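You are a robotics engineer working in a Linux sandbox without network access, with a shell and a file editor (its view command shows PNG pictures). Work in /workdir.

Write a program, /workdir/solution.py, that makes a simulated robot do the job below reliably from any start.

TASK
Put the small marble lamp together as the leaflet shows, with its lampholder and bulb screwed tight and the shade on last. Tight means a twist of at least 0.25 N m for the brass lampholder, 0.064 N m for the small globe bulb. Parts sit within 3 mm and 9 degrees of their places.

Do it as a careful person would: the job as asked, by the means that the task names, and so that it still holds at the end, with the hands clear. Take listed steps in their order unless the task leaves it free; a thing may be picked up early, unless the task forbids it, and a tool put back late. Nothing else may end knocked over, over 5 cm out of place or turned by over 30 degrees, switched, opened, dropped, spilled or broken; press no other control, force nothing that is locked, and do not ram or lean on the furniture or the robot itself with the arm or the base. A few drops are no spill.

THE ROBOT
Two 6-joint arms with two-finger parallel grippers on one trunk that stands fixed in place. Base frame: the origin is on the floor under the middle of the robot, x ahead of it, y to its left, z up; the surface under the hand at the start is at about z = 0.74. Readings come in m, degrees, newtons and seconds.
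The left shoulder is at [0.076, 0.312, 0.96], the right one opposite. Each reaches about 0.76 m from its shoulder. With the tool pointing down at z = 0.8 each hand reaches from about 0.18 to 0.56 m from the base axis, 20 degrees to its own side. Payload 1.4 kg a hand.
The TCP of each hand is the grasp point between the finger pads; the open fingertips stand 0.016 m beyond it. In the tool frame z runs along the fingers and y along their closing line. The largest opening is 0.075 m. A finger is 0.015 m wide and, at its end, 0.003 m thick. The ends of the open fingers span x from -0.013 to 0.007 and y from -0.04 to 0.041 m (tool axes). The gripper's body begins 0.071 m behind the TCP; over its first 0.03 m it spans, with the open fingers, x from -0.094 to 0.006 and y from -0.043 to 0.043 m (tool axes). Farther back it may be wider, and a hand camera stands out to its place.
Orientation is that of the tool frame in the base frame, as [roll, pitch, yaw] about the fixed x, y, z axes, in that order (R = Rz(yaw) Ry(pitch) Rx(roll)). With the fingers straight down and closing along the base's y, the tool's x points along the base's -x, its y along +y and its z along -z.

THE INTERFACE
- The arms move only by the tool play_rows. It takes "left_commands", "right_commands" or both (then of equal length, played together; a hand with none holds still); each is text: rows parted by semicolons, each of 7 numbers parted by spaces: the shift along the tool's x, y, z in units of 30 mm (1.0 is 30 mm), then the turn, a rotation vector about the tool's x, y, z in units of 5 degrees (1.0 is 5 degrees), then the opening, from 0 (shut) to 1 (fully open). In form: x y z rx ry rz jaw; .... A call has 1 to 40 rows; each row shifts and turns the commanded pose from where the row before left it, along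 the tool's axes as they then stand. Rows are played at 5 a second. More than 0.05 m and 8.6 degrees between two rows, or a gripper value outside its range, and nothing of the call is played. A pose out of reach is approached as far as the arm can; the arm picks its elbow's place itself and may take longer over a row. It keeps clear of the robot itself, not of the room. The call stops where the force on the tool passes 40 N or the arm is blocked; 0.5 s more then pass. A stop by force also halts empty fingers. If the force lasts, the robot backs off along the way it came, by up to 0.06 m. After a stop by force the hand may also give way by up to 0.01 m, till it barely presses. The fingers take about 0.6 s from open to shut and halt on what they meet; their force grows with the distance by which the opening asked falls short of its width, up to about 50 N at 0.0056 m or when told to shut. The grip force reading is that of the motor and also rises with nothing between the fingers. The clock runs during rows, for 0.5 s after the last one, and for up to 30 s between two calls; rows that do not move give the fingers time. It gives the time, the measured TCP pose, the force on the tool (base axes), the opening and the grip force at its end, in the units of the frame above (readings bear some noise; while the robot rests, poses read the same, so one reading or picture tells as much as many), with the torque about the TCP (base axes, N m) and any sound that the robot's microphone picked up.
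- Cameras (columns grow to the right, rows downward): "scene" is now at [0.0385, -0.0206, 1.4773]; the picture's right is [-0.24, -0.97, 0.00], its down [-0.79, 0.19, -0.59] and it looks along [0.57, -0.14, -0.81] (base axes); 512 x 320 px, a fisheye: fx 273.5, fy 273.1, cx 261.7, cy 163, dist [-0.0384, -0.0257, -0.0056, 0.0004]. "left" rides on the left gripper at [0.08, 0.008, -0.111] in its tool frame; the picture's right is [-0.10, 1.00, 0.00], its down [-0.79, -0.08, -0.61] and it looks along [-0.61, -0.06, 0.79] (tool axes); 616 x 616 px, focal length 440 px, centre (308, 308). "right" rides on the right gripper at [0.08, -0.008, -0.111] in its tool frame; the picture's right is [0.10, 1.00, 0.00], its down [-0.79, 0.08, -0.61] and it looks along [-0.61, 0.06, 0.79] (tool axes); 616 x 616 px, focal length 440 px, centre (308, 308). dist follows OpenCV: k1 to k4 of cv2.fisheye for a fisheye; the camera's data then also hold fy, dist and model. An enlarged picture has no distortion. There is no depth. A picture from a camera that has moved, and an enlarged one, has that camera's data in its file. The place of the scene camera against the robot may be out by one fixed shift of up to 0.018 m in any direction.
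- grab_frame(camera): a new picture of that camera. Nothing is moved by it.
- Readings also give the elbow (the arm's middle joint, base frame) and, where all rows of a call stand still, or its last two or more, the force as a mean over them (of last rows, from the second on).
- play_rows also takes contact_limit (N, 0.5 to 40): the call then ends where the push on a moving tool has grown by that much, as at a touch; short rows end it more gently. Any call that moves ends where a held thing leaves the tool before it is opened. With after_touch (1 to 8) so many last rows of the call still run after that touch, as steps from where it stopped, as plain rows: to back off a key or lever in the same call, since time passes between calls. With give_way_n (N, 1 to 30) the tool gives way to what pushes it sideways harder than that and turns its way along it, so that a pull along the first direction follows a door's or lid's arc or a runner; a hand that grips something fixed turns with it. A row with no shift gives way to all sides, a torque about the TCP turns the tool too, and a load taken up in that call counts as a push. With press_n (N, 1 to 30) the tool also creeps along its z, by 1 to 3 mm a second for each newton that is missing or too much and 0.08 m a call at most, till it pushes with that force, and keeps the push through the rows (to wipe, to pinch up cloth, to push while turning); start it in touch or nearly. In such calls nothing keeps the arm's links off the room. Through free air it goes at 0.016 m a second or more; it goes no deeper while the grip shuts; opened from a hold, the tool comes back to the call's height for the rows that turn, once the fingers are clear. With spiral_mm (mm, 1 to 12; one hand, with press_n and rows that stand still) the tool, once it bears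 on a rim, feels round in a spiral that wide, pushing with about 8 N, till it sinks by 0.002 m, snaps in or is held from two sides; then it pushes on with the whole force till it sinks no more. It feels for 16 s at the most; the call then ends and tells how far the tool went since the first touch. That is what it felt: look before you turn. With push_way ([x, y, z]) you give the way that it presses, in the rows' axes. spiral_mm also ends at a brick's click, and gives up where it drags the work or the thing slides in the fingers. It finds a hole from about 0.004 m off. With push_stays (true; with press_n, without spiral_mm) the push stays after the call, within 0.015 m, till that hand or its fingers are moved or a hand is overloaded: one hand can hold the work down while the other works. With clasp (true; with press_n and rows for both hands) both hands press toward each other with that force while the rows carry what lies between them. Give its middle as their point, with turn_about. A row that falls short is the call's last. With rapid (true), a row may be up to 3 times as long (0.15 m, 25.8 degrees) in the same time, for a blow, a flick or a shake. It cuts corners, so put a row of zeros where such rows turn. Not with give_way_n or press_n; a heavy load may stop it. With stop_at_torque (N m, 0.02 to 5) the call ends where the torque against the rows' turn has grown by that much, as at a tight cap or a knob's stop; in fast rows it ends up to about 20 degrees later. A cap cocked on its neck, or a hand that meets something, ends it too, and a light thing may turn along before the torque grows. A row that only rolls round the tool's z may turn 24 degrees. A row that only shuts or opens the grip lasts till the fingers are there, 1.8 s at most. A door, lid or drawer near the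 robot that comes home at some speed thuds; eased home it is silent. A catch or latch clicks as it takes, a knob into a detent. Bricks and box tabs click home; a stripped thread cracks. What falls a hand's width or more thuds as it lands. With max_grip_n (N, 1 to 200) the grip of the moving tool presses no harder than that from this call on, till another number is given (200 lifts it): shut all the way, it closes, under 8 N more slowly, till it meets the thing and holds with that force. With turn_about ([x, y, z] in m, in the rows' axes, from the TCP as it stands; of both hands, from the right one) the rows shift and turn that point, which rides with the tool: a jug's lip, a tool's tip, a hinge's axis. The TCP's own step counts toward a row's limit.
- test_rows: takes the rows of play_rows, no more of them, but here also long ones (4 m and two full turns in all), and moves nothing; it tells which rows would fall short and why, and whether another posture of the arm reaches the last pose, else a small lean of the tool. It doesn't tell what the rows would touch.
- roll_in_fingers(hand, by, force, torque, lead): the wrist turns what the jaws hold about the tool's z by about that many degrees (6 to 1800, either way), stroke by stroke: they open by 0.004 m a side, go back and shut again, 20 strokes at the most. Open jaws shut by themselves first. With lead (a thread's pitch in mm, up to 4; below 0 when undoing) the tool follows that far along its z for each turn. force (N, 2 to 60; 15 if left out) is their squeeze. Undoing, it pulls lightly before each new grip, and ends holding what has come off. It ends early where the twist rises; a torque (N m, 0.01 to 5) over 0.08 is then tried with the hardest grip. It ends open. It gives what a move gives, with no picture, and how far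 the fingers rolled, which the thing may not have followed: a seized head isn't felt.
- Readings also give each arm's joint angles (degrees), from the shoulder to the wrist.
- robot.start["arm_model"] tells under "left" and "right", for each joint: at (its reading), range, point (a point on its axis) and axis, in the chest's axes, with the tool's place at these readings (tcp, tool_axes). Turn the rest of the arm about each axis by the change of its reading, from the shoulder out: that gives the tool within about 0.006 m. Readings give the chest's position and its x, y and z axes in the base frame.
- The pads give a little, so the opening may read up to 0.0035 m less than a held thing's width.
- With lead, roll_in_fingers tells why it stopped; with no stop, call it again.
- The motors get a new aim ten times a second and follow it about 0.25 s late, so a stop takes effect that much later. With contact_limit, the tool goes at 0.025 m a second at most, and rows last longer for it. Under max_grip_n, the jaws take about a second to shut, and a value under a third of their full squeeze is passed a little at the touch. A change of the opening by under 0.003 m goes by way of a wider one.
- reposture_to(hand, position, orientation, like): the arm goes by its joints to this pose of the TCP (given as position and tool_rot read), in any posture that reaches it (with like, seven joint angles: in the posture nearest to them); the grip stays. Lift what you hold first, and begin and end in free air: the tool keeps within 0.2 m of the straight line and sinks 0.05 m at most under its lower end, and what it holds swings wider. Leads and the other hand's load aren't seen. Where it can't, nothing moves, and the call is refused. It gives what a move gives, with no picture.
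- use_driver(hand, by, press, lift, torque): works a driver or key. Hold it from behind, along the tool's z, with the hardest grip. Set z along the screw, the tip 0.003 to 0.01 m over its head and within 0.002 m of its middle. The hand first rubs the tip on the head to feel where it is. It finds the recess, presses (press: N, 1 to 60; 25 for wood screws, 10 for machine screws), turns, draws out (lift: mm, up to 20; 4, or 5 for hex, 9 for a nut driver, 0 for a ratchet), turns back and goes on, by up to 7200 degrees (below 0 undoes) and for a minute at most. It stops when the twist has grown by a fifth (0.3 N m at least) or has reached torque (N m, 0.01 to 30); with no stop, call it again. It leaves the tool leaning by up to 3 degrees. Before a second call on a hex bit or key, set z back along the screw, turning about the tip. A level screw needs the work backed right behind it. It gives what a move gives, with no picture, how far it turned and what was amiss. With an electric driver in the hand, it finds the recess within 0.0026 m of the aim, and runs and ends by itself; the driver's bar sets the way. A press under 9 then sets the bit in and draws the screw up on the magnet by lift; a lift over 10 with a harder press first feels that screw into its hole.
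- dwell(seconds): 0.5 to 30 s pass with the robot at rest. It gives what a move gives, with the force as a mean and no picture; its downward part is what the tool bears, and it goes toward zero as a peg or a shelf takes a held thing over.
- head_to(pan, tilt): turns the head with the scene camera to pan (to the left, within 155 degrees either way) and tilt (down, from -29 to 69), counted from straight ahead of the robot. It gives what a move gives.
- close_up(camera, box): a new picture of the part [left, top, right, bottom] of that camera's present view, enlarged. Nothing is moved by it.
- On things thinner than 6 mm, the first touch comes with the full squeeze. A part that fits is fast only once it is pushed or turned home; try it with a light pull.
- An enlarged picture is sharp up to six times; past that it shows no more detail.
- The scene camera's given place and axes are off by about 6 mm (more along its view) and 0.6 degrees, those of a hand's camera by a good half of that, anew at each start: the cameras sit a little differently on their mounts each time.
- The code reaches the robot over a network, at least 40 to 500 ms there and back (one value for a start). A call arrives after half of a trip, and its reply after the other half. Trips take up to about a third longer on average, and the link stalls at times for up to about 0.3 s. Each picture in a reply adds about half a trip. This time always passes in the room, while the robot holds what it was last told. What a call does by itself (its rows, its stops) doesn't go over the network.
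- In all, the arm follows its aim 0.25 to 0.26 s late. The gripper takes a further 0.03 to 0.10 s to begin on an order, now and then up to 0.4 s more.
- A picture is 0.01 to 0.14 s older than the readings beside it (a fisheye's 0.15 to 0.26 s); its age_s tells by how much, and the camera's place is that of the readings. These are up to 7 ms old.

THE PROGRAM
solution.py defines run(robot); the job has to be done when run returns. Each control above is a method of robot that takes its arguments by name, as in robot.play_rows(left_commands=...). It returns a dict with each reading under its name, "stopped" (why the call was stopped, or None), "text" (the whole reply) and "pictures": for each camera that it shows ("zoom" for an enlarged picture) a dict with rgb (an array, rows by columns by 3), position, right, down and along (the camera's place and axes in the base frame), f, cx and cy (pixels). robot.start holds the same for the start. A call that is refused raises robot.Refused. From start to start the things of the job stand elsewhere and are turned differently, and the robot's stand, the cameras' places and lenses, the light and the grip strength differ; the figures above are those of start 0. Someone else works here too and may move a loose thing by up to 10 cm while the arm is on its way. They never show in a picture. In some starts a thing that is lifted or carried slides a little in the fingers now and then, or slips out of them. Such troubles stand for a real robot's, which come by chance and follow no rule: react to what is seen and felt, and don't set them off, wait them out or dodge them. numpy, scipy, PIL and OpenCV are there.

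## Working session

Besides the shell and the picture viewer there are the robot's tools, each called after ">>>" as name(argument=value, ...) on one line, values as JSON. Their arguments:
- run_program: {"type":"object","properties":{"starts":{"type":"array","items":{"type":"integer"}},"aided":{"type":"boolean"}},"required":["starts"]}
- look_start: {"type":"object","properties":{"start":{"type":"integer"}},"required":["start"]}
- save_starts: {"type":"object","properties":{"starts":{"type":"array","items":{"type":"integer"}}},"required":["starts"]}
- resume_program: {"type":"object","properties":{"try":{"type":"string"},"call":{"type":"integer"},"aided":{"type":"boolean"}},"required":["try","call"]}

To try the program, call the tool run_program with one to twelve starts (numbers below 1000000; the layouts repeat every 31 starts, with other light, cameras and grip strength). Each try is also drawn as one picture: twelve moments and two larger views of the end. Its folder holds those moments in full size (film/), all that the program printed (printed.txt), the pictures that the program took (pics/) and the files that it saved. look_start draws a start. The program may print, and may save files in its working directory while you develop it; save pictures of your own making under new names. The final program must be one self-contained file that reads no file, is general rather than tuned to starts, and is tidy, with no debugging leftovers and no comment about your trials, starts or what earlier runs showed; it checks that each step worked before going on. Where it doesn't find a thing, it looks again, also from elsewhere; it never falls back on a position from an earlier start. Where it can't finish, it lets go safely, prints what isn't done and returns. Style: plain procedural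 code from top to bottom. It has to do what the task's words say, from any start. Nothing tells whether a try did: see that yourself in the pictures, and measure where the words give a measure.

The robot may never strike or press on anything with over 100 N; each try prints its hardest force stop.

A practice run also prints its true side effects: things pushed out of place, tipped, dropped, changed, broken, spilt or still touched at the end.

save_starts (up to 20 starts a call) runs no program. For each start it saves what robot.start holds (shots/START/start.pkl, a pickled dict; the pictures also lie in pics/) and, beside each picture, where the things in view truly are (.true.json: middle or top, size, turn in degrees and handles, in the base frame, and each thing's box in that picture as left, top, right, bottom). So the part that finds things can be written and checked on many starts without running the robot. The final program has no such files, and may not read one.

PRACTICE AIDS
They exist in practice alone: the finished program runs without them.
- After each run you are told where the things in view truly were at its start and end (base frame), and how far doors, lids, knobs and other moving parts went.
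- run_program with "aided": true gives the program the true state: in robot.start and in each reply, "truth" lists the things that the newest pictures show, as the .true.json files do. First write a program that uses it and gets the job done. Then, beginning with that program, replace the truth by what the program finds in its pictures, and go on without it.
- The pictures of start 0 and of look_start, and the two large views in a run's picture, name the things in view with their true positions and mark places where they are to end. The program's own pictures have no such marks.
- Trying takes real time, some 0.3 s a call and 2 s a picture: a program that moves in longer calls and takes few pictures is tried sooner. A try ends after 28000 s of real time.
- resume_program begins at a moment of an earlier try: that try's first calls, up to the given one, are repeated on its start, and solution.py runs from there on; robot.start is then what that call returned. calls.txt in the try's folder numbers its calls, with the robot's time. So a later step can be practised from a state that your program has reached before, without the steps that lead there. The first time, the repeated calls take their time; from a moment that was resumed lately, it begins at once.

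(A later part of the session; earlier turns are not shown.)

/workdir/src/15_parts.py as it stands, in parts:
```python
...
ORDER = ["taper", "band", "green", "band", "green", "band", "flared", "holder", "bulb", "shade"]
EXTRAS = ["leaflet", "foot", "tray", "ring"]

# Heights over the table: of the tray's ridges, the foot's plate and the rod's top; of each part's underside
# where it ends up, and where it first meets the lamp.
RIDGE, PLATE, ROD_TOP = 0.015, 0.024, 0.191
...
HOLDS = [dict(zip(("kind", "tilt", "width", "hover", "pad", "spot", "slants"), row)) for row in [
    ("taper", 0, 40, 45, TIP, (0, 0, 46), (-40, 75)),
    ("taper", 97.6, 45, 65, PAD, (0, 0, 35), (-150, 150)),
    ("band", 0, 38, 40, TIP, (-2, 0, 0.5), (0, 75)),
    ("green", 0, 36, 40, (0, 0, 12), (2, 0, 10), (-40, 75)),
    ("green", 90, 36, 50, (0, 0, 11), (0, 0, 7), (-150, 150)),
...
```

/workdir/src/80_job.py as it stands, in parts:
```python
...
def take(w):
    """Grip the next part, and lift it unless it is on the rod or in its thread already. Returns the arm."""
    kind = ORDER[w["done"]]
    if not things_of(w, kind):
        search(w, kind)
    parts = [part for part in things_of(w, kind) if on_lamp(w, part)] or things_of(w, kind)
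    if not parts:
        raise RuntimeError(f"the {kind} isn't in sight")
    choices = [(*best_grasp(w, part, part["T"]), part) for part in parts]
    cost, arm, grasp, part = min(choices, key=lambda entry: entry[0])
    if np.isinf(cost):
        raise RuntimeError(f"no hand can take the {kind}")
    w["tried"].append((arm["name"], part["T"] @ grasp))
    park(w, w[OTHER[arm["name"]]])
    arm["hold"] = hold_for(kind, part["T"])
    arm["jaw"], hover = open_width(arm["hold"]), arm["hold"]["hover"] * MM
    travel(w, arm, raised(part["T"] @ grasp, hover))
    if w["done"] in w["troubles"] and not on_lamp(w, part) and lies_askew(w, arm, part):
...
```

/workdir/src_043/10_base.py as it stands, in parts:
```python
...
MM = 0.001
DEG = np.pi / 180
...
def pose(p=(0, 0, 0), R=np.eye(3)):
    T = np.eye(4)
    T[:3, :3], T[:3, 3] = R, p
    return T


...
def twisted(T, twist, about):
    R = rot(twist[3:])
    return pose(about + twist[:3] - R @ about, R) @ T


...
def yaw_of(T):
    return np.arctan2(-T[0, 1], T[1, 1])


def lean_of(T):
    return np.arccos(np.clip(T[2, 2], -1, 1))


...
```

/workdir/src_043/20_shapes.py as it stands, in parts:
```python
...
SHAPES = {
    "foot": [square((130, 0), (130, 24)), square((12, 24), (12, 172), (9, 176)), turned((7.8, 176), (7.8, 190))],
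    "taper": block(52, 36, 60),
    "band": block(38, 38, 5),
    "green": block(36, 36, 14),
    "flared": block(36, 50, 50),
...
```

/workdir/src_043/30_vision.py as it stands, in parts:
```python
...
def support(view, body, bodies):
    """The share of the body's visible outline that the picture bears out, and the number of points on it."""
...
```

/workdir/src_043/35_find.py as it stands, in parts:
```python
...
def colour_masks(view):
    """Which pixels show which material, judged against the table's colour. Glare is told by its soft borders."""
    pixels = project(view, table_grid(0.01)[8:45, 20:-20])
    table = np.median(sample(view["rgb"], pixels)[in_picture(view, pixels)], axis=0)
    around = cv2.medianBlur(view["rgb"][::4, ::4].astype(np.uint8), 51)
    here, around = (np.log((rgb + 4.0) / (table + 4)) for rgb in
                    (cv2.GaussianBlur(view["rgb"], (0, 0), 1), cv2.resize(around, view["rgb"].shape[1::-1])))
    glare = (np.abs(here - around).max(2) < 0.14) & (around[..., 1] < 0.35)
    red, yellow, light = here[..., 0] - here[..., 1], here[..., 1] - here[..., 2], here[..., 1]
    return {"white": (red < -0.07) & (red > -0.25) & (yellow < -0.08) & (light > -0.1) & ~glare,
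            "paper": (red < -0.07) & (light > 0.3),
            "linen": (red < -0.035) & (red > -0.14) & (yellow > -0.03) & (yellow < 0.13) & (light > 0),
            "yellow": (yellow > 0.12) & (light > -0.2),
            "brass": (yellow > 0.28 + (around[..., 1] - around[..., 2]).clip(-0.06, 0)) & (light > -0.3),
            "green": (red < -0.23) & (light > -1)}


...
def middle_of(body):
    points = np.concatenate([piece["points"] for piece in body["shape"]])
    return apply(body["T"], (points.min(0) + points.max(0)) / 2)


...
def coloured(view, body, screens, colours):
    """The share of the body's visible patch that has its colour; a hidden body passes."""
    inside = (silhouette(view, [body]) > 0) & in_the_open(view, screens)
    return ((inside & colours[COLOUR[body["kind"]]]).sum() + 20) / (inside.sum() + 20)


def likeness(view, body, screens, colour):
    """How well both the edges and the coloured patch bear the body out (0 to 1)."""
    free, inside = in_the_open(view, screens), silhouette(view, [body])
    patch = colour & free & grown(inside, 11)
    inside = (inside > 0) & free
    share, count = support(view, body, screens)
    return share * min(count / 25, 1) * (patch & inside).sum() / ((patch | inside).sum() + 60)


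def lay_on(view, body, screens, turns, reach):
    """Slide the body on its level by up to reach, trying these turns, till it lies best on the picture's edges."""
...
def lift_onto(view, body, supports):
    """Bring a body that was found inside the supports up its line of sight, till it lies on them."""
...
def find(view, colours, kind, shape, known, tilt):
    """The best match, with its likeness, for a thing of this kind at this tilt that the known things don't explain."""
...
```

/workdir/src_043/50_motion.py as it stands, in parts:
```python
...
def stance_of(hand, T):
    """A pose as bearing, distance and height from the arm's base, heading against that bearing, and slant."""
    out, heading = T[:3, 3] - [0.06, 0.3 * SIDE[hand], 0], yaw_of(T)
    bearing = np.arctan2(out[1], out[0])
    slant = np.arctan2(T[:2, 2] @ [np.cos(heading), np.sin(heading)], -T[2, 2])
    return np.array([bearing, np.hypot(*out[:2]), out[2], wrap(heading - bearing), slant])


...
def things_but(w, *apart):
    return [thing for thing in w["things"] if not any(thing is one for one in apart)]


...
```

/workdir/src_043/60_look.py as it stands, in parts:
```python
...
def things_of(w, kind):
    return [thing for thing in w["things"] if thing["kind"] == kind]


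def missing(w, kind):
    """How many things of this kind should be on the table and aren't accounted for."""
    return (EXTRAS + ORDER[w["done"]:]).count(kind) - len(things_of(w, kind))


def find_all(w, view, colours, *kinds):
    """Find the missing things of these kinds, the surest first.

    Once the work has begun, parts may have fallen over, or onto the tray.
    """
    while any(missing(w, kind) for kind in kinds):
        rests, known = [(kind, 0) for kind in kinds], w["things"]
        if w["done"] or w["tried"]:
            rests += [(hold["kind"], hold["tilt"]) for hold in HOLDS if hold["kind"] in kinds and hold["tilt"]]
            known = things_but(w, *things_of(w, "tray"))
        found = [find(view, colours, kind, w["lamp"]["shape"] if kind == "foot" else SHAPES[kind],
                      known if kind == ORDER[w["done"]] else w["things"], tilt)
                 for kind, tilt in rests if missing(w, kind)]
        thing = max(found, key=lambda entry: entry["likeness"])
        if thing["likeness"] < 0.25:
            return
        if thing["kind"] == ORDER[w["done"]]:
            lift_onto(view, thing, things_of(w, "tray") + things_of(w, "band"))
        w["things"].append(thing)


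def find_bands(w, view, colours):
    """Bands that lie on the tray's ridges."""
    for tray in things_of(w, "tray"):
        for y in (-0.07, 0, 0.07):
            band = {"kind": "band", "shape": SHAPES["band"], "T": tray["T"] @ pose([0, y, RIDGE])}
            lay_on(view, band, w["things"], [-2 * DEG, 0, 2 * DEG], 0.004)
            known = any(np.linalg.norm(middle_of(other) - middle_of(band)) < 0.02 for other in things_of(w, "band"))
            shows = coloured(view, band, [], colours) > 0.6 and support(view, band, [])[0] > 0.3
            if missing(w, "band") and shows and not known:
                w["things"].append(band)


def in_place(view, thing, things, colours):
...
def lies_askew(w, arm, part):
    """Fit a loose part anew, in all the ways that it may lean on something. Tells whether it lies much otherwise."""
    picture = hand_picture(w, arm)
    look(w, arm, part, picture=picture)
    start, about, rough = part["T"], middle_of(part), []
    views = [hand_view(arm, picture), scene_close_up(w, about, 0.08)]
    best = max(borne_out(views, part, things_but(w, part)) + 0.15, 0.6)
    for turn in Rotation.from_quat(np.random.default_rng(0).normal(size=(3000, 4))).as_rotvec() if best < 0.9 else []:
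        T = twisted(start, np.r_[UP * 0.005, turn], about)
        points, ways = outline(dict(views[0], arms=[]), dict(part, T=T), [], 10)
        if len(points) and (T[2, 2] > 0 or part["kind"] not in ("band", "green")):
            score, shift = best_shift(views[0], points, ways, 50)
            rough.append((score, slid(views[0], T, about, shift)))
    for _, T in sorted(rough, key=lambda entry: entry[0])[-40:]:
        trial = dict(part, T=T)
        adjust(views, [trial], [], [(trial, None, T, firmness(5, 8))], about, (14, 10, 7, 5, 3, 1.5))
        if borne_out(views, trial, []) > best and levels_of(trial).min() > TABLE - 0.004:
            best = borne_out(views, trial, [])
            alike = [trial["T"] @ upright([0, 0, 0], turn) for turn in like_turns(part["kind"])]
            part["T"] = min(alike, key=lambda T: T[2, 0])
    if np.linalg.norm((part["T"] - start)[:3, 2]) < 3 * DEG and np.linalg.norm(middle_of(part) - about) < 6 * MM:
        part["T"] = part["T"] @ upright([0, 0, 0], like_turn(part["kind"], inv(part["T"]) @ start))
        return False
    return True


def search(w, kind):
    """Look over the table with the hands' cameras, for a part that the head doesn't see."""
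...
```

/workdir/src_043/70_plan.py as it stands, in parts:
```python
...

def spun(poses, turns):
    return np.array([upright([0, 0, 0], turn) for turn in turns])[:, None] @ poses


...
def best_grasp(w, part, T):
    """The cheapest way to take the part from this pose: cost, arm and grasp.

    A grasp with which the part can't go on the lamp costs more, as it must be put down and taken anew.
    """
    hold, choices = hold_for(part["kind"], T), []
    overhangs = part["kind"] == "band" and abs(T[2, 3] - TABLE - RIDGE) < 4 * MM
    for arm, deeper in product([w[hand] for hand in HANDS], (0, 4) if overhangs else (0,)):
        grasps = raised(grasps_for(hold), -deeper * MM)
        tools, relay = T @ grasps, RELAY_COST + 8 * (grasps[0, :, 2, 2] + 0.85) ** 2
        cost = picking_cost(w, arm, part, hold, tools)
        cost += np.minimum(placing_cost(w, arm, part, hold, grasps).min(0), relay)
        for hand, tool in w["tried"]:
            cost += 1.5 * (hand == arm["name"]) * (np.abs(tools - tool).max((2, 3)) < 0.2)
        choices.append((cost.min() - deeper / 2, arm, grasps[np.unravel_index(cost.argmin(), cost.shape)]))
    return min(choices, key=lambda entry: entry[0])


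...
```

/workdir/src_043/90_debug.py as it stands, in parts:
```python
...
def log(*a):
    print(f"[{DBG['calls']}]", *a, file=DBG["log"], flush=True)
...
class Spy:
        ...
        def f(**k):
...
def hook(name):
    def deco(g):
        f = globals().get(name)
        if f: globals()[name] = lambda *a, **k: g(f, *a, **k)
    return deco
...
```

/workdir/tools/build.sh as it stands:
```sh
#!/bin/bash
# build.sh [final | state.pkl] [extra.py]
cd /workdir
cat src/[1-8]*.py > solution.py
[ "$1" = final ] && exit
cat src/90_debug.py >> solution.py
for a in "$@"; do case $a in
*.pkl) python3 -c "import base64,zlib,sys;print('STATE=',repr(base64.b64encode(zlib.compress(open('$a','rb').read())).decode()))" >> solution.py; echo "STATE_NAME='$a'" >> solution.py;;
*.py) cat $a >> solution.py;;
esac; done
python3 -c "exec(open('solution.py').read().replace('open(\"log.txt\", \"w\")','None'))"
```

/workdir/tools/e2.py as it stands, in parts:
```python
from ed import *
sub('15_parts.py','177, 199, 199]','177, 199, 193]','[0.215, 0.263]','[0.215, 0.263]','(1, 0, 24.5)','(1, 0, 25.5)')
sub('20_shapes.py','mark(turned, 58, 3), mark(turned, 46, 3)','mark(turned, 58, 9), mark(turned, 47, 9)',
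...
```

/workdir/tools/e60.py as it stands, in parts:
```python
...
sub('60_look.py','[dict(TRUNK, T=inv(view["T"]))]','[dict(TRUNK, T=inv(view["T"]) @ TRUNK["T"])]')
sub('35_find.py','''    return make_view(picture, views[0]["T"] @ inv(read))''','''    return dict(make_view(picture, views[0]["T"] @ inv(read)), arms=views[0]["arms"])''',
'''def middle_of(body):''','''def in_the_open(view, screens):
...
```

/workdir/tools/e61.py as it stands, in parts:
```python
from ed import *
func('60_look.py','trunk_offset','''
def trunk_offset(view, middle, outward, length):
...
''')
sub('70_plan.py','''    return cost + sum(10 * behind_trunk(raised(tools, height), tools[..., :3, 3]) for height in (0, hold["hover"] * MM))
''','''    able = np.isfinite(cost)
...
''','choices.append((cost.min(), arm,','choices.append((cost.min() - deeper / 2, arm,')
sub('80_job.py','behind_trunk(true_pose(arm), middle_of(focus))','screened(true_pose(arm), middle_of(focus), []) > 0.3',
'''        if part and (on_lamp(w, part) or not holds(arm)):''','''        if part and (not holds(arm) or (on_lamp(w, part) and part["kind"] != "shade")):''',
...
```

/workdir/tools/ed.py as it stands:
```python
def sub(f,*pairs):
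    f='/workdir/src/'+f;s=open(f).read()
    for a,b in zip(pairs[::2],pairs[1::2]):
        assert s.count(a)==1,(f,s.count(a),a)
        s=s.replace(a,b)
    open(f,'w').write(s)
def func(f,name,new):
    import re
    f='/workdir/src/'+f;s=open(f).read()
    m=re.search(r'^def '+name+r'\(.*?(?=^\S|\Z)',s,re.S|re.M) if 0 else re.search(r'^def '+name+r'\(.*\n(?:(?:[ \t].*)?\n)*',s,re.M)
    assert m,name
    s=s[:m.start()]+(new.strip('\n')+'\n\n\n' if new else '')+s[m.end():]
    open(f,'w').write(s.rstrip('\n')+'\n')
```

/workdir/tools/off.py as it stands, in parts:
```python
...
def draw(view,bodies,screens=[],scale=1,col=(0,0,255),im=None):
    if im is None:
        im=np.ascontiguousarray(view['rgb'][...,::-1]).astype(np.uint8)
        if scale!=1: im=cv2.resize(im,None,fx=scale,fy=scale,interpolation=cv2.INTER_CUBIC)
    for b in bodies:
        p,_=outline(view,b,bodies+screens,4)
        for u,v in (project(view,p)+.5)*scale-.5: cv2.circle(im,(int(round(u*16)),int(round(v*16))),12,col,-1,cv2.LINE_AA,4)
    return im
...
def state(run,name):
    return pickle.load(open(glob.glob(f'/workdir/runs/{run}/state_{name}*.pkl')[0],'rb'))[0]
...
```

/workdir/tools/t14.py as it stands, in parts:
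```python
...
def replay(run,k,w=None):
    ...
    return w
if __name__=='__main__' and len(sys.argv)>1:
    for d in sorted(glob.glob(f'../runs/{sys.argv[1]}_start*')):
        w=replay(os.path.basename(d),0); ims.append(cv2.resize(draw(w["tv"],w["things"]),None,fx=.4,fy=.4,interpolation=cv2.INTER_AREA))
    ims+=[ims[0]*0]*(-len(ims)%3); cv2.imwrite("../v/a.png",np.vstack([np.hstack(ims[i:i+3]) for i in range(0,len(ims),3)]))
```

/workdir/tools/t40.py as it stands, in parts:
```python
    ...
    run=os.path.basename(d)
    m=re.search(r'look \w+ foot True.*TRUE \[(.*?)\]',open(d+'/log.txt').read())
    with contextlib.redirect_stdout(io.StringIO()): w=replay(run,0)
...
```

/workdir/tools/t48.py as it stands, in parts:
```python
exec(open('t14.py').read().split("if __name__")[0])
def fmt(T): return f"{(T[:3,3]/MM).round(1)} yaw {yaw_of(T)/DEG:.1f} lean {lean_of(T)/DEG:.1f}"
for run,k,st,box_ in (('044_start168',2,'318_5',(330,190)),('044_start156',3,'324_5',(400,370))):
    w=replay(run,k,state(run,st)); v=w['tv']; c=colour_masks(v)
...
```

View /workdir/v/a.png

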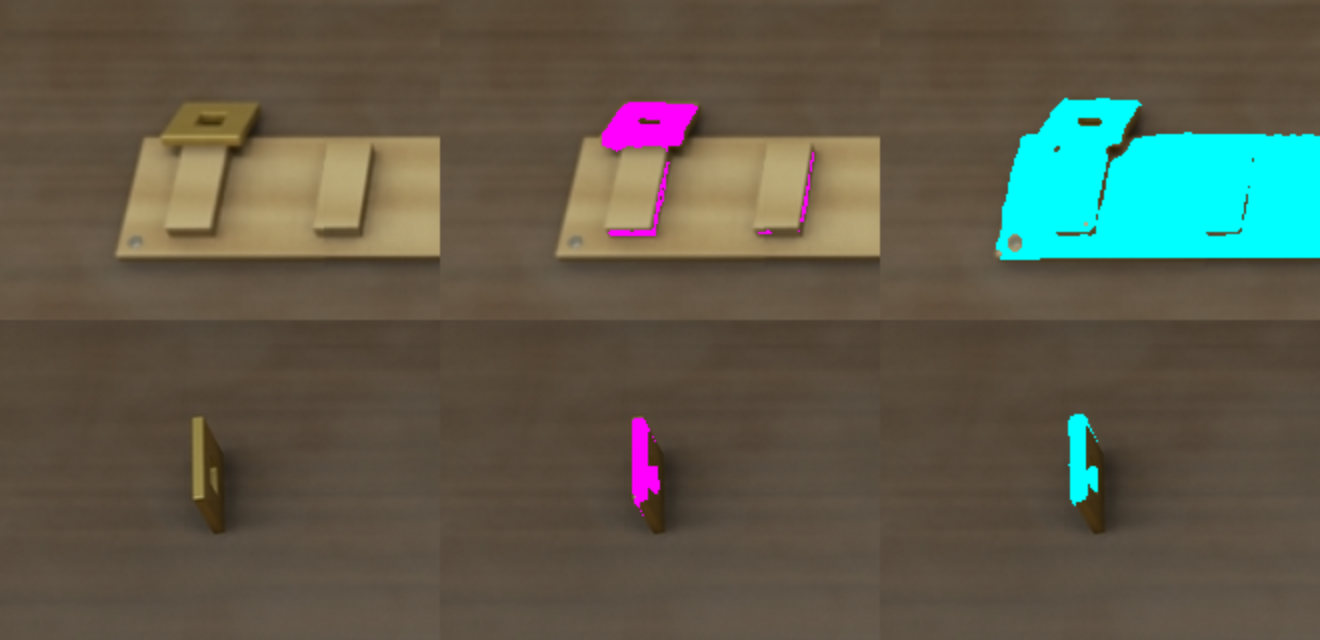

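```bash
cd /workdir/tools && python3 - <<'E'
from ed import *
sub('15_parts.py','''EXTRAS = ["leaflet", "foot", "tray", "ring"]
''','''EXTRAS = ["leaflet", "foot", "tray", "ring"]
SLABS = ["band", "green"]
''','''    ("green", 0, 36,''','''    ("band", 90, 38, 50, (3, 0, 12), (0, 0, 2.5), (0, 150)),
    ("green", 0, 36,''')
sub('35_find.py','''    return {"white":''','''    golden = yellow - (around[..., 1] - around[..., 2]).clip(-0.06, 0)
    return {"white":''','''(yellow > 0.28 + (around[..., 1] - around[..., 2]).clip(-0.06, 0)) & (light > -0.3),''',
'''((golden > 0.28) & (light > -0.3)) | ((golden > 0.4) & (light > -0.7)),''')
func('60_look.py','find_all','''
def find_all(w, view, colours, *kinds, least=0.25):
    """Find the missing things of these kinds, the surest first.

    Once the work has begun, parts may have fallen over, against something or onto the tray.
    """
    while any(missing(w, kind) for kind in kinds):
        rests, known = [(kind, 0) for kind in kinds], w["things"]
        if w["done"] or w["tried"]:
            rests += [(hold["kind"], hold["tilt"]) for hold in HOLDS if hold["tilt"]] + [*product(SLABS, (25, 55))]
            known = things_but(w, *things_of(w, "tray"))
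        found = [find(view, colours, kind, w["lamp"]["shape"] if kind == "foot" else SHAPES[kind],
                      known if kind == ORDER[w["done"]] else w["things"], tilt)
                 for kind, tilt in rests if kind in kinds and missing(w, kind)]
        thing = max(found, key=lambda entry: entry["likeness"])
        if thing["likeness"] < least:
            return
        if thing["kind"] == ORDER[w["done"]]:
            lift_onto(view, thing, things_of(w, "tray") + things_of(w, "band"))
        w["things"].append(thing)
''')
func('60_look.py','find_bands','''
def find_bands(w, view, colours):
    """Bands that lie on the tray's ridges."""
    for tray in things_of(w, "tray"):
        for ridge in tray["shape"][1:]:
            band = {"kind": "band", "shape": SHAPES["band"], "T": tray["T"] @ pose([0, ridge["middle"][1], RIDGE])}
            lay_on(view, band, w["things"], [-2 * DEG, 0, 2 * DEG], 0.004)
            known = any(np.linalg.norm(middle_of(other) - middle_of(band)) < 0.02 for other in things_of(w, "band"))
            shows = support(view, band, [])[0] > max(support(view, dict(tray, shape=[ridge]), [])[0], 0.3)
            if missing(w, "band") and shows and coloured(view, band, [], colours) > 0.6 and not known:
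                w["things"].append(band)
''')
sub('60_look.py','''        find_all(w, view, colours, *kinds)
    if first:''','''        find_all(w, view, colours, *kinds)
    if w["troubles"].count(w["done"]) > 1:
        find_all(w, view, colours, ORDER[w["done"]], least=0.12)
    if first:''','''part["kind"] not in ("band", "green")''','''part["kind"] not in SLABS''')
sub('70_plan.py','''def spun(poses''','''def like_poses(part):
    """The part's pose and, for a slab on its edge, the one with its other face as the top."""
    flipped = twisted(part["T"], np.r_[0, 0, 0, part["T"][:3, 0] * np.pi], middle_of(part))
    return [part["T"], flipped] if part["kind"] in SLABS and lean_of(part["T"]) > 60 * DEG else [part["T"]]


def spun(poses''')
sub('80_job.py','''    choices = [(*best_grasp(w, part, part["T"]), part) for part in parts]
    cost, arm, grasp, part = min(''','''    choices = [(*best_grasp(w, part, T), part, T) for part in parts for T in like_poses(part)]
    cost, arm, grasp, part, part["T"] = min(''')
E
cat > t49.py <<'E'
exec(open('t14.py').read().split("if __name__")[0])
def fmt(T): return f"{(T[:3,3]/MM).round(1)} yaw {yaw_of(T)/DEG:.1f} lean {lean_of(T)/DEG:.1f}"
U=[DEG,MM,MM,DEG,DEG]
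def show(w,kind):
    for p in things_of(w,kind):
      for T in like_poses(p):
        c,arm,g=best_grasp(w,p,T); print(kind,fmt(T),p.get('likeness'),round(c,1),arm['name'],(stance_of(arm['name'],T@g)/U).round(),'yaw',yaw_of(T@g)/DEG)
for run,k,st in (('044_start168',2,'318_5'),('044_start156',3,'324_5')):
    w=replay(run,k,state(run,st)); v=w['tv']; c=colour_masks(v); show(w,'band')
    m=draw(v,w['things']); m[c['brass']]=(255,0,255); ims.append(m[100:660])
cv2.imwrite('../v/a.png',np.vstack(ims))
E
python3 t49.py; cd ..; tools/lg.sh 044_start163 375 440 1 | cut -c1-210 | head -50
```

```text
044_start168 3s 9 lea0.63 foo0.69 sha0.78 tra0.50 hol0.92 rin0.70 bul0.63 fla0.53
band [576.3 316.6 748. ] yaw 0.6 lean 25.0 0.5720649253238331 3.3 left [  2. 517. 766.  -1.  15.] yaw 0.6150746967900852
044_start156 2s 9 lea0.78 foo0.54 sha0.59 tra0.50 hol0.79 rin0.62 bul0.85 fla0.58
band [358.7 201.5 759. ] yaw 99.0 lean 90.0 0.5959939437883871 -1.7 left [-17. 311. 768. 116. -30.] yaw 98.98879517985922
band [357.9 206.5 759. ] yaw -81.0 lean 90.0 0.5959939437883871 0.7 left [-18. 314. 770. -63. -15.] yaw -81.01120482014075
[375] r t436 n2 true [455.1 -33.4 978.2] yaw 90.3 lag [0.7 2. 3. 0.3 -0.5 0.3] F [-0.2 0.3 0.6] T [-0.09 -0.03 0.] Tz -0.03 o 41.1 g 31.5 
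[377] look right foot True [foot 0.92/140 0.75/453 holder 0.89/221 0.82/140] tool [-0.1 0.4 0.2 -0. -0.1 0.1] focus [-0. 0. 0. 0.] TRUE yaw -90.0 tilt 0 z [0.74 0.931] diff [-0. 0.8 -0.]
[377] held [455.1 -28.6 936.3] yaw 150.6 lean 0.3 in hand [1. -0.2 0.5 -0. 0.1 0.1] to lamp [0.1 0.6 196.3] TRUE yaw -121.0 tilt 1 z [0.936 0.974] diff [-0.9 1.5 0.3]
[378] r t437 n1 true [455.9 -34.4 977.9] yaw 89.8 lag [1.8 1.5 0.8 0.1 -0.2 0.1] F [0.2 0.3 0.1] T [-0.08 0.04 0.02] Tz 0.03 o 41.1 g 31.7 
[379] r t438 n1 true [455. -34.2 978.6] yaw 90.1 lag [1.8 1.1 -0.4 0.3 0.1 0.1] F [0.5 -0. -0.1] T [0.04 0.11 0.11] Tz 0.06 o 41.1 g 31.5 
[380] r t438 n1 true [455. -34.1 979.8] yaw 90.1 lag [1.9 1. -0.1 0.5 -0.2 0.2] F [0.6 -0.1 -0.1] T [0.1 0.09 0.1] Tz 0.0 o 41.1 g 31.8 
[381] r t439 n1 true [455.4 -34.4 978.2] yaw 90.0 lag [2.4 0.5 2.4 0.4 -0.3 0.1] F [0.4 -0.4 0.6] T [0.03 0.1 0.11] Tz 0.0 o 41.1 g 31.0 
[382] r t440 n1 true [455.3 -34.9 972.9] yaw 89.9 lag [2.6 -0.3 1.1 0.5 -0.5 0.] F [0.6 -0.5 0.2] T [0.14 0.07 0.08] Tz -0.01 o 41.2 g 31.0 
[383] r t441 n1 true [454.2 -33.9 972.6] yaw 90.0 lag [1.7 0.1 4.9 0.6 -0.7 0.] F [0. -0.7 1.2] T [0.05 0.04 0.06] Tz -0.07 o 41.2 g 31.0 
[384] r t442 n1 true [454.5 -34.2 972.5] yaw 89.9 lag [1.6 -0.4 8.8 0.7 -0.8 -0.1] F [-0.4 -1.1 2.4] T [-0.01 0.02 0.05] Tz -0.02 o 41.2 g 31.5 
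[385] r t443 n1 true [454.6 -33.9 972.3] yaw 89.9 lag [1.3 -0.5 12.8 0.9 -1. -0.1] F [-0.8 -1.5 3.5] T [-0.06 0.01 0.02] Tz -0.01 o 41.2 g 31.0 
[386] r t446 n14 true [454.9 -36.1 972.9] yaw 89.7 lag [-0.1 -2.4 0.4 -0.2 0.1 -0.4] F [-0.1 -0.6 0.3] T [0.07 0. -0.04] Tz -0.04 o 41.2 g 31.5 
[387] r t447 n1 true [455.3 -34. 972.9] yaw 89.9 lag [0.3 -1.7 4.7 0.4 -0.2 -0.4] F [-0.3 -0.9 1.4] T [0.05 0.01 -0.03] Tz -0.02 o 41.2 g 31.0 
[388] r t448 n1 true [454.8 -33.3 972.5] yaw 90.0 lag [0. -1.1 8.4 0.6 -0.4 -0.3] F [-0.7 -1.1 2.4] T [-0.01 -0.01 -0.05] Tz 0.03 o 41.2 g 31.4 
[389] r t448 n1 true [455.1 -33.6 972.1] yaw 90.0 lag [0.2 -1.2 12.1 0.9 -0.6 -0.3] F [-0.8 -1.7 3.4] T [0. 0.03 0.02] Tz -0.01 o 41.2 g 31.0 
[390] r t452 n14 true [453.7 -34.9 972.9] yaw 90.1 lag [-1.3 -1.2 0.5 -0.1 0.5 0.] F [-0.2 -0.8 0.5] T [0.03 0.07 0.1] Tz -0.05 o 41.2 g 31.0 
[391] r t453 n1 true [456.7 -32.6 973.2] yaw 90.1 lag [0.9 0.4 5.2 0.5 -0.6 0.1] F [-0.2 -0.5 1.3] T [-0.02 -0. 0.04] Tz 0.02 o 41.2 g 30.9 
[392] r t453 n1 true [457.4 -33.1 972.4] yaw 90.1 lag [2.6 0.6 8.8 0.9 -1.3 0.1] F [-0.1 -0.8 2.] T [0. -0.01 0.04] Tz -0.02 o 41.2 g 30.8 
[393] r t454 n1 true [457.1 -32. 972.7] yaw 89.9 lag [3.6 1.9 13.4 1.4 -2. 0.] F [-0.3 -0.6 2.9] T [-0.05 -0.05 -0.05] Tz 0.03 o 41.2 g 31.1 
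[394] r t458 n14 true [454.6 -34. 973.] yaw 89.9 lag [-0.4 -0.2 0. -0.3 0.5 -0.1] F [-0.1 -0.3 0.3] T [-0.06 0.08 0.05] Tz 0.01 o 41.2 g 31.1 
[395] r t458 n1 true [456.3 -33.2 973.2] yaw 90.0 lag [1.1 0.3 4.5 0.4 -0.1 -0.] F [-0.1 -0.6 1.3] T [-0.04 0.08 0.07] Tz -0.04 o 41.2 g 31.6 
[396] r t459 n1 true [456.3 -32.8 972.8] yaw 90.1 lag [1.8 1. 8.4 0.9 -0.7 0.] F [-0.2 -0.8 2.1] T [-0.02 0.05 0.05] Tz 0.01 o 41.2 g 30.7 
[397] r t460 n1 true [456.4 -32.8 972.3] yaw 90.2 lag [2.6 1.4 12.1 1.4 -1.3 0.2] F [-0.3 -1.1 2.9] T [0.01 0.05 0.06] Tz 0.0 o 41.2 g 30.9 
[398] r t463 n14 true [454.5 -34.6 973.1] yaw 89.5 lag [-0.5 -0.9 0.6 -0. 0.5 -0.5] F [-0.1 -0.2 0.3] T [0.01 0.03 -0.08] Tz -0.02 o 41.2 g 30.9 
[399] r t464 n1 true [457.8 -33.6 973.3] yaw 90.0 lag [2.5 -0.4 5.2 0.5 -0.6 -0.4] F [0.1 -0.5 1.2] T [0.03 0.02 -0.06] Tz -0.01 o 41.2 g 30.9 
[400] r t465 n1 true [456.8 -32.5 973.] yaw 90.1 lag [3.1 0.7 9.1 1. -1.2 -0.3] F [-0.1 -0.6 2.1] T [0.02 -0. -0.06] Tz 0.0 o 41.2 g 31.3 
[401] r t466 n1 true [456.7 -32.4 972.8] yaw 90.3 lag [4. 1.4 13.2 1.4 -1.7 0.] F [-0.2 -0.9 3.] T [-0.01 0.02 0.01] Tz -0.04 o 41.2 g 31.4 
[402] r t469 n14 true [456.7 -34.7 973.2] yaw 89.9 lag [1.7 -1. 0.3 0. -0.2 -0.1] F [0.3 -0.4 0.2] T [0.04 0.06 0.05] Tz -0.01 o 41.2 g 30.8 
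[403] r t470 n1 true [456.2 -34.5 973.2] yaw 90.0 lag [2.2 -1.3 4.6 0.1 -0.6 -0.2] F [0. -1. 1.4] T [-0.01 0.05 0.07] Tz 0.01 o 41.2 g 30.5 
[404] r t471 n1 true [456. -34. 972.5] yaw 89.9 lag [2.7 -1.3 8. 0.4 -1.1 -0.3] F [-0.2 -1.1 2.1] T [-0.01 0.01 0.02] Tz 0.05 o 41.2 g 31.6 
[405] r t472 n1 true [456.1 -34.1 972.5] yaw 89.8 lag [3.4 -1.5 12.1 0.7 -1.4 -0.5] F [-0.4 -1.4 3.2] T [-0.06 -0.01 -0.04] Tz 0.04 o 41.2 g 30.3 
[406] r t475 n14 true [454.7 -35.1 973.] yaw 89.7 lag [-0.3 -1.4 0.4 -0.1 0.5 -0.3] F [-0.1 -0.6 0.4] T [0.02 0.08 0.01] Tz -0.04 o 41.2 g 30.8 
[407] r t476 n1 true [456.5 -32.8 973.1] yaw 89.9 lag [1.4 0.1 4.8 0.6 -0.2 -0.3] F [-0. -0.6 1.3] T [0.03 0.07 -0.] Tz -0.05 o 41.2 g 31.3 
[408] r t477 n1 true [456.4 -32.7 972.6] yaw 90.0 lag [2.1 0.7 8.5 1. -0.7 -0.3] F [-0.2 -0.7 2.1] T [0.02 0.05 -0.04] Tz -0.03 o 41.2 g 30.5 
[409] r t477 n1 true [456.4 -32.7 972.6] yaw 90.1 lag [2.9 1.2 12.7 1.4 -1.2 -0.2] F [-0.3 -0.9 3.1] T [0. 0.05 -0.02] Tz -0.02 o 41.2 g 30.6 
[410] r t481 n14 true [454.6 -34.1 973.2] yaw 90.0 lag [-0.4 -0.3 0.3 -0.2 0.4 -0.] F [-0.1 -0.4 0.4] T [-0.06 0.08 0.08] Tz 0.02 o 41.2 g 31.1 
[411] r t482 n1 true [456.3 -32.6 973.1] yaw 90.0 lag [1.1 0.9 4.7 0.4 -0.4 -0.1] F [-0.2 -0.3 1.2] T [-0.06 0.03 -0.] Tz -0.04 o 41.2 g 30.1 
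[412] r t482 n1 true [456.7 -33.1 972.6] yaw 90.0 lag [2.2 1. 8.3 0.9 -0.9 -0.1] F [-0.2 -0.6 2.] T [-0.01 0.03 -0.01] Tz -0.04 o 41.2 g 31.1 
[413] r t483 n1 true [455.7 -32. 972.4] yaw 90.3 lag [2.2 2.5 12.4 1.3 -1.4 0.2] F [-0.5 -0.6 2.8] T [-0.07 -0.01 0.] Tz 0.02 o 41.2 g 30.7 
[414] r t487 n14 true [454.6 -34. 973.] yaw 89.9 lag [-0.4 -0.3 0.3 -0. 0.7 -0.1] F [-0. -0.3 0.4] T [-0. 0.1 0.04] Tz -0.01 o 41.2 g 30.5 
[415] r t487 n1 true [455.9 -33.4 972.9] yaw 90.1 lag [0.7 0.2 4.6 0.4 -0. -0.] F [-0.1 -0.7 1.3] T [0. 0.09 0.06] Tz 0.0 o 41.2 g 31.5 
[416] r t488 n1 true [456.2 -33.6 972.7] yaw 90.0 lag [1.6 0.1 8.6 0.8 -0.5 -0.1] F [-0.3 -1. 2.3] T [-0.01 0.07 0.04] Tz -0.02 o 41.2 g 30.8 
[417] r t489 n1 true [455.5 -33.2 972.5] yaw 90.1 lag [1.4 0.5 12.7 1.4 -1.3 -0.1] F [-0.6 -1.1 3.] T [0.05 -0.04 -0.04] Tz -0.03 o 41.2 g 30.8 
[418] r t492 n14 true [455.7 -34.1 973.3] yaw 90.0 lag [0.7 -0.4 0.6 -0.1 0.3 -0.1] F [0.1 -0.4 0.4] T [-0.02 0.09 0.07] Tz 0.02 o 41.2 g 30.6 
[419] r t493 n1 true [456.6 -35.5 972.9] yaw 89.9 lag [2.1 -2.1 4.5 0.3 -0.4 -0.2] F [0.1 -1.4 1.5] T [0.06 0.1 0.14] Tz -0.06 o 41.2 g 31.1 
[420] r t494 n1 true [455.2 -33.6 972.4] yaw 90.1 lag [1.7 -1.3 8.1 0.6 -0.8 -0.] F [-0.2 -1.6 2.3] T [0.01 0.06 0.14] Tz 0.01 o 41.2 g 30.6 
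[421] r t495 n1 true [455.2 -33.4 972.2] yaw 90.1 lag [1.7 -1.1 12.1 1.2 -1.2 -0.] F [-0.5 -1.8 3.2] T [0.04 0. 0.08] Tz 0.04 o 41.2 g 30.5 
[422] r t499 n14 true [454.9 -33.9 972.9] yaw 89.8 lag [-0.1 -0.1 0.6 0. 0.2 -0.2] F [-0.1 0.1 0.2] T [-0.01 -0. -0.07] Tz -0.02 o 41.2 g 30.1 
[423] r t499 n1 true [454.9 -33.2 973.] yaw 90.1 lag [-0. 0.5 4.9 0.4 -0.3 -0.] F [-0.4 -0.3 1.3] T [-0.05 -0.02 -0.03] Tz -0.02 o 41.2 g 31.0 
[424] r t500 n1 true [455.3 -33.7 972.3] yaw 90.1 lag [0.4 0.2 8.2 0.7 -0.4 -0.] F [-0.5 -1. 2.3] T [-0.04 0.03 0.05] Tz 0.0 o 41.2 g 30.6 
```

View /workdir/v/a.png

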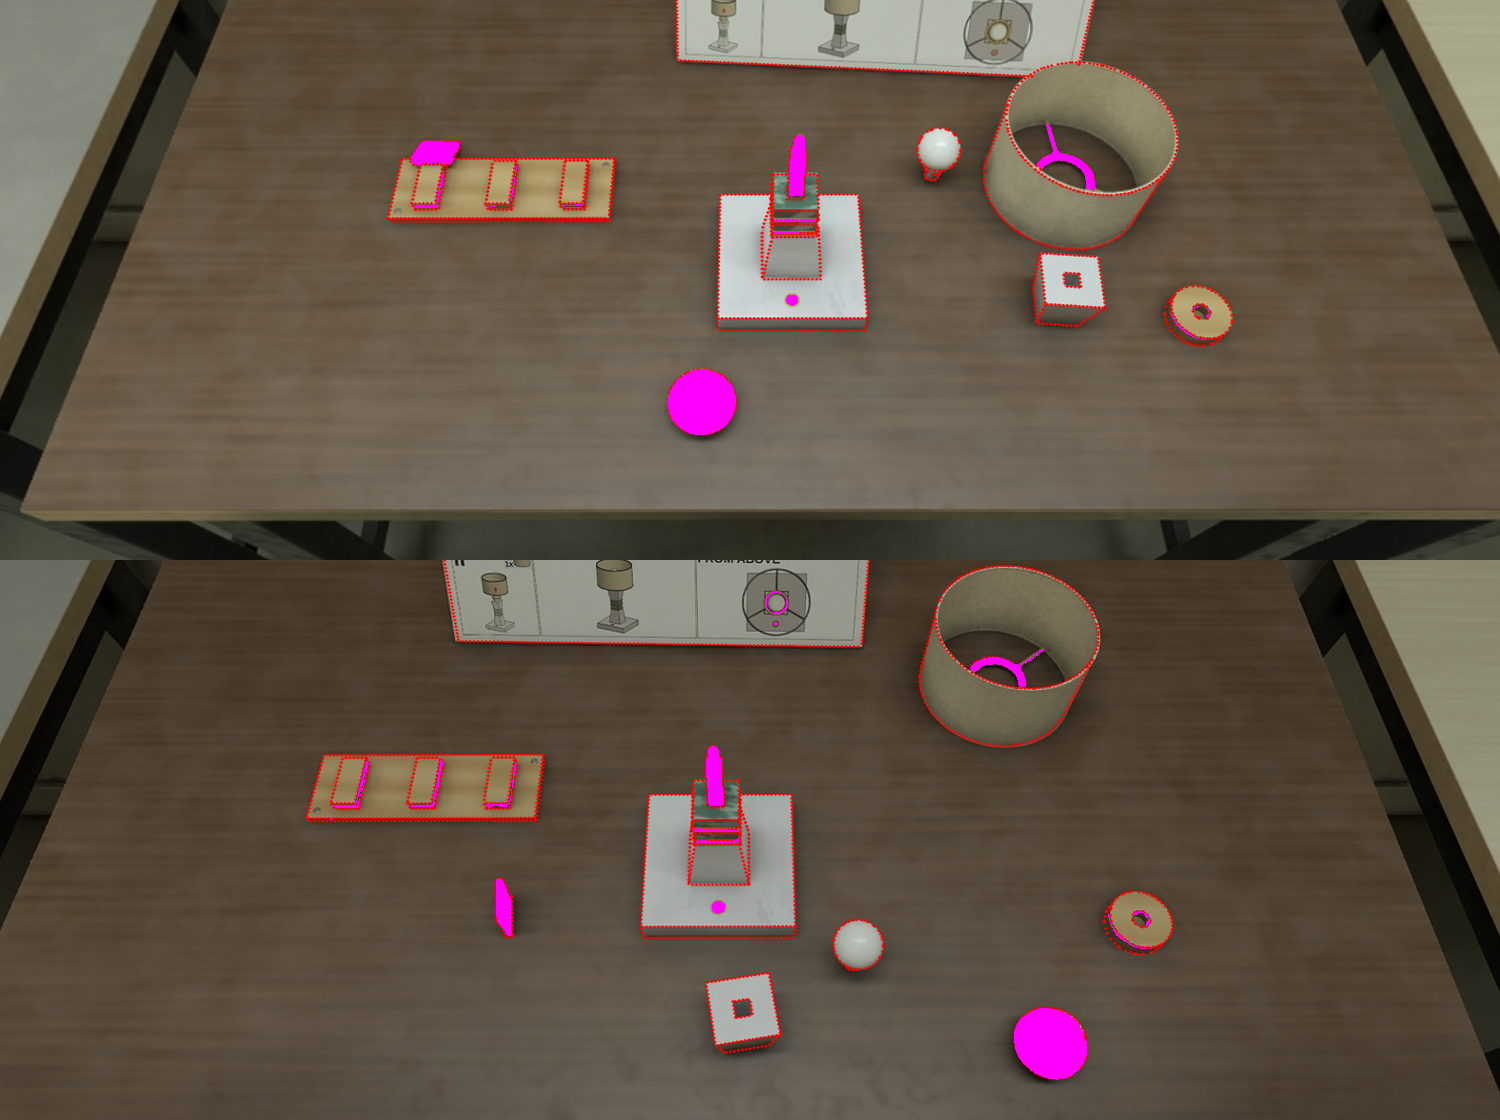

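```bash
cd /workdir/tools && python3 - <<'E'
from ed import *
sub('70_plan.py','''overhangs = part["kind"] == "band" and abs(''','''overhangs = part["kind"] == "band" and not hold["tilt"] and abs(''')
import glob,re,collections
C=collections.defaultdict(list)
for d in sorted(glob.glob('../runs/04[1-4]_start*')):
    kind=None;n=0
    for l in open(d+'/log.txt'):
        m=re.search(r'==== step \d (\w+)',l)
        if m or ' real ' in l:
            if kind: C[kind].append(n)
            kind=m and m[1];n=0
        m=re.search(r' n14 true.* g (\S+)',l)
        if m and float(m[1])>5 and prev and ' n1 ' in prev: n+=1
        prev=l
for k,v in C.items(): print(k,sorted(collections.Counter(v).items()))
E
cd /workdir; tools/build.sh runs/044_start168/state_305_trouble.pkl; cat src/x8.py src/x7.py
```

```text
taper [(0, 52)]
band [(0, 173), (1, 6)]
green [(0, 107), (1, 2)]
flared [(0, 47)]
holder [(0, 38), (1, 15), (12, 1)]
bulb [(0, 46)]
shade [(0, 43), (1, 1), (2, 2), (3, 1), (10, 2)]

def run(robot):
    w = new_world(Spy(robot)); park(w, w["right"]); arm = w["left"]; rng = np.random.default_rng(1); out = []
    def row(A, B):
        way = inv(A) @ B
        return " ".join(f"{n:.5f}" for n in (*(way[:3, 3] / 0.03), *(rotvec(way[:3, :3]) / DEG / 5), 0.85))
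    while len(out) < 250:
        R = tool_axes(rng.uniform(-180, 60) * DEG, rng.uniform(0, 55) * DEG); y, z = rng.uniform(-0.2, 0.1), rng.uniform(0.76, 0.88)
        Ts = [pose([x, y, z], R) for x in np.arange(0.30, 0.125, -0.005)]
        if joint_room("left", np.array(Ts)).min() < 3 * DEG: continue
        S = [arm["read"], pose([0.35, 0.2, 0.96], tool_axes(-30 * DEG, 0)), pose([0.36, y, 0.95], R), pose([0.36, y, z], R)] + Ts
        r = robot.test_rows(left_commands=";".join(row(a, b) for a, b in zip(S, S[1:])))
        out.append((S[1:], r["text"]))
    pickle.dump(out, open("body.pkl", "wb")); print(out[0][1][:500])

def fit_part(w):
    arm = w["left"]; park(w, w["right"]); out = []
    for p, yaw, sl in (((0.36, 0.12, 0.86), -30, 10), ((0.36, 0.05, 0.86), -110, 50), ((0.30, 0.14, 0.88), 30, 40)):
        travel(w, arm, pose(p, tool_axes(yaw * DEG, sl * DEG)))
        out.append((scene_close_up(w, joints_for("left", true_pose(arm))[1][4], 0.2), true_pose(arm), arm["opening"]))
    for p, yaw, sl in (((0.40, 0.27, 0.88), 0, 10), ((0.40, 0.2, 0.88), -90, 45)):
        travel(w, arm, pose(p, tool_axes(yaw * DEG, sl * DEG)))
        travel(w, w["right"], pose((0.42, -0.03, 1.02), tool_axes(90 * DEG, 62 * DEG)))
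        out.append((hand_view(w["right"], hand_picture(w, w["right"])), true_pose(arm), arm["opening"]))
    pickle.dump(out, open("arm.pkl", "wb")); w["done"] = 10
```

```bash
cd /workdir; cat > src/x11.py <<'E'

@hook("fit_part")
def _(f, w):
    f(w); raise KeyError("step done")
E
tools/build.sh runs/044_start168/state_305_trouble.pkl src/x11.py
```

```text
(no output)
```

>>> resume_program(try="044_start168", call=305, aided=true)

```text
start 168: the program ran to its end; ended at 511 s after 52 calls; force stops 0; side effects: none; picture: runs/045_start168/film.png
truly, at the start (base frame, m): tall marble taper middle [0.609, -0.007, 0.77], turned -150.0 degrees; brass band middle [0.54, 0.245, 0.757], turned -90.0 degrees; brass band middle [0.54, 0.175, 0.757], turned -90.0 degrees; green marble block middle [0.284, 0.158, 0.747], turned -2.0 degrees; green marble block middle [0.357, 0.355, 0.747], turned 179.0 degrees; flared marble block middle [0.413, -0.268, 0.765], turned -94.0 degrees; small linen lampshade middle [0.549, -0.297, 0.785], turned -86.0 degrees; brass lampholder middle [0.314, 0.047, 0.759], turned -127.0 degrees; small globe bulb middle [0.556, -0.171, 0.772], turned 69.0 degrees; marble lamp foot middle [0.455, -0.03, 0.835], turned -90.0 degrees
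truly, at the end (base frame, m): tall marble taper middle [0.455, -0.03, 0.794], turned 179.0 degrees; brass band middle [0.455, -0.03, 0.864], turned -180.0 degrees; brass band middle [0.456, -0.03, 0.845], turned -180.0 degrees; brass band middle [0.455, -0.03, 0.826], turned 180.0 degrees; green marble block middle [0.455, -0.03, 0.855], turned 0.0 degrees; green marble block middle [0.455, -0.03, 0.836], turned 0.0 degrees; flared marble block middle [0.413, -0.268, 0.765], turned -94.0 degrees; small linen lampshade middle [0.549, -0.297, 0.785], turned -86.0 degrees; brass lampholder middle [0.314, 0.047, 0.759], turned -127.0 degrees; small globe bulb middle [0.556, -0.171, 0.772], turned 69.0 degrees; marble lamp foot middle [0.455, -0.03, 0.835], turned -90.0 degrees; leaflet middle [0.788, -0.131, 0.873], turned -93.0 degrees
Traceback (most recent call last):
  File "solution.py", line 1942, in _
    try: f(Spy(robot))
         ~^^^^^^^^^^^^
  File "solution.py", line 1816, in run
    attempt(w, assemble)
    ~~~~~~~^^^^^^^^^^^^^
  File "solution.py", line 1807, in attempt
    work(w)
    ~~~~^^^
  File "solution.py", line 1861, in <lambda>
    if f: globals()[name] = lambda *a, **k: g(f, *a, **k)
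                                            ~^^^^^^^^^^^^
  File "solution.py", line 1920, in _
    else: f(w)
          ~^^^
  File "solution.py", line 1802, in assemble
    fit_part(w)
    ~~~~~~~~^^^
  File "solution.py", line 1861, in <lambda>
    if f: globals()[name] = lambda *a, **k: g(f, *a, **k)
                                            ~^^^^^^^^^^^^
  File "solution.py", line 1951, in _
    f(w); raise KeyError("step done")
          ^^^^^^^^^^^^^^^^^^^^^^^^^^^
KeyError: 'step done'
```

```bash
cd /workdir; tools/build.sh runs/044_start156/state_314_trouble.pkl src/x11.py
```

```text
(no output)
```

>>> resume_program(try="044_start156", call=314, aided=true)

```text
start 156: the program ran to its end; ended at 530 s after 75 calls; force stops 0; side effects: none; picture: runs/046_start156/film.png
truly, at the start (base frame, m): tall marble taper middle [0.423, 0.469, 0.77], turned 144.0 degrees; brass band middle [0.49, 0.365, 0.757], turned -90.0 degrees; brass band middle [0.49, 0.295, 0.757], turned -90.0 degrees; brass band middle [0.49, 0.225, 0.757], turned -90.0 degrees; green marble block middle [0.252, 0.089, 0.747], turned 93.0 degrees; green marble block middle [0.609, 0.276, 0.747], turned -12.0 degrees; flared marble block middle [0.261, -0.001, 0.765], turned 99.0 degrees; small linen lampshade middle [0.612, -0.254, 0.785], turned 98.0 degrees; brass lampholder middle [0.242, -0.243, 0.759], turned -146.0 degrees; small globe bulb middle [0.315, -0.094, 0.772], turned 22.0 degrees; marble lamp foot middle [0.405, 0.02, 0.835], turned -90.0 degrees
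truly, at the end (base frame, m): tall marble taper middle [0.405, 0.02, 0.794], turned 90.0 degrees; brass band middle [0.405, 0.02, 0.845], turned 180.0 degrees; brass band middle [0.405, 0.02, 0.864], turned 90.0 degrees; brass band middle [0.405, 0.02, 0.826], turned -180.0 degrees; green marble block middle [0.405, 0.02, 0.836], turned 90.0 degrees; green marble block middle [0.405, 0.02, 0.855], turned -180.0 degrees; flared marble block middle [0.261, -0.001, 0.765], turned 99.0 degrees; small linen lampshade middle [0.612, -0.254, 0.785], turned 98.0 degrees; brass lampholder middle [0.242, -0.243, 0.759], turned -146.0 degrees; small globe bulb middle [0.315, -0.094, 0.772], turned 22.0 degrees; marble lamp foot middle [0.405, 0.02, 0.835], turned -90.0 degrees; leaflet middle [0.758, 0.086, 0.873], turned -91.0 degrees
After 5 of 10 parts: the band isn't where it should be.
Traceback (most recent call last):
  File "solution.py", line 1942, in _
    try: f(Spy(robot))
         ~^^^^^^^^^^^^
  File "solution.py", line 1816, in run
    attempt(w, assemble)
    ~~~~~~~^^^^^^^^^^^^^
  File "solution.py", line 1807, in attempt
    work(w)
    ~~~~^^^
  File "solution.py", line 1861, in <lambda>
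    if f: globals()[name] = lambda *a, **k: g(f, *a, **k)
                                            ~^^^^^^^^^^^^
  File "solution.py", line 1920, in _
    else: f(w)
          ~^^^
  File "solution.py", line 1802, in assemble
    fit_part(w)
    ~~~~~~~~^^^
  File "solution.py", line 1861, in <lambda>
    if f: globals()[name] = lambda *a, **k: g(f, *a, **k)
                                            ~^^^^^^^^^^^^
  File "solution.py", line 1951, in _
    f(w); raise KeyError("step done")
          ^^^^^^^^^^^^^^^^^^^^^^^^^^^
KeyError: 'step done'
```

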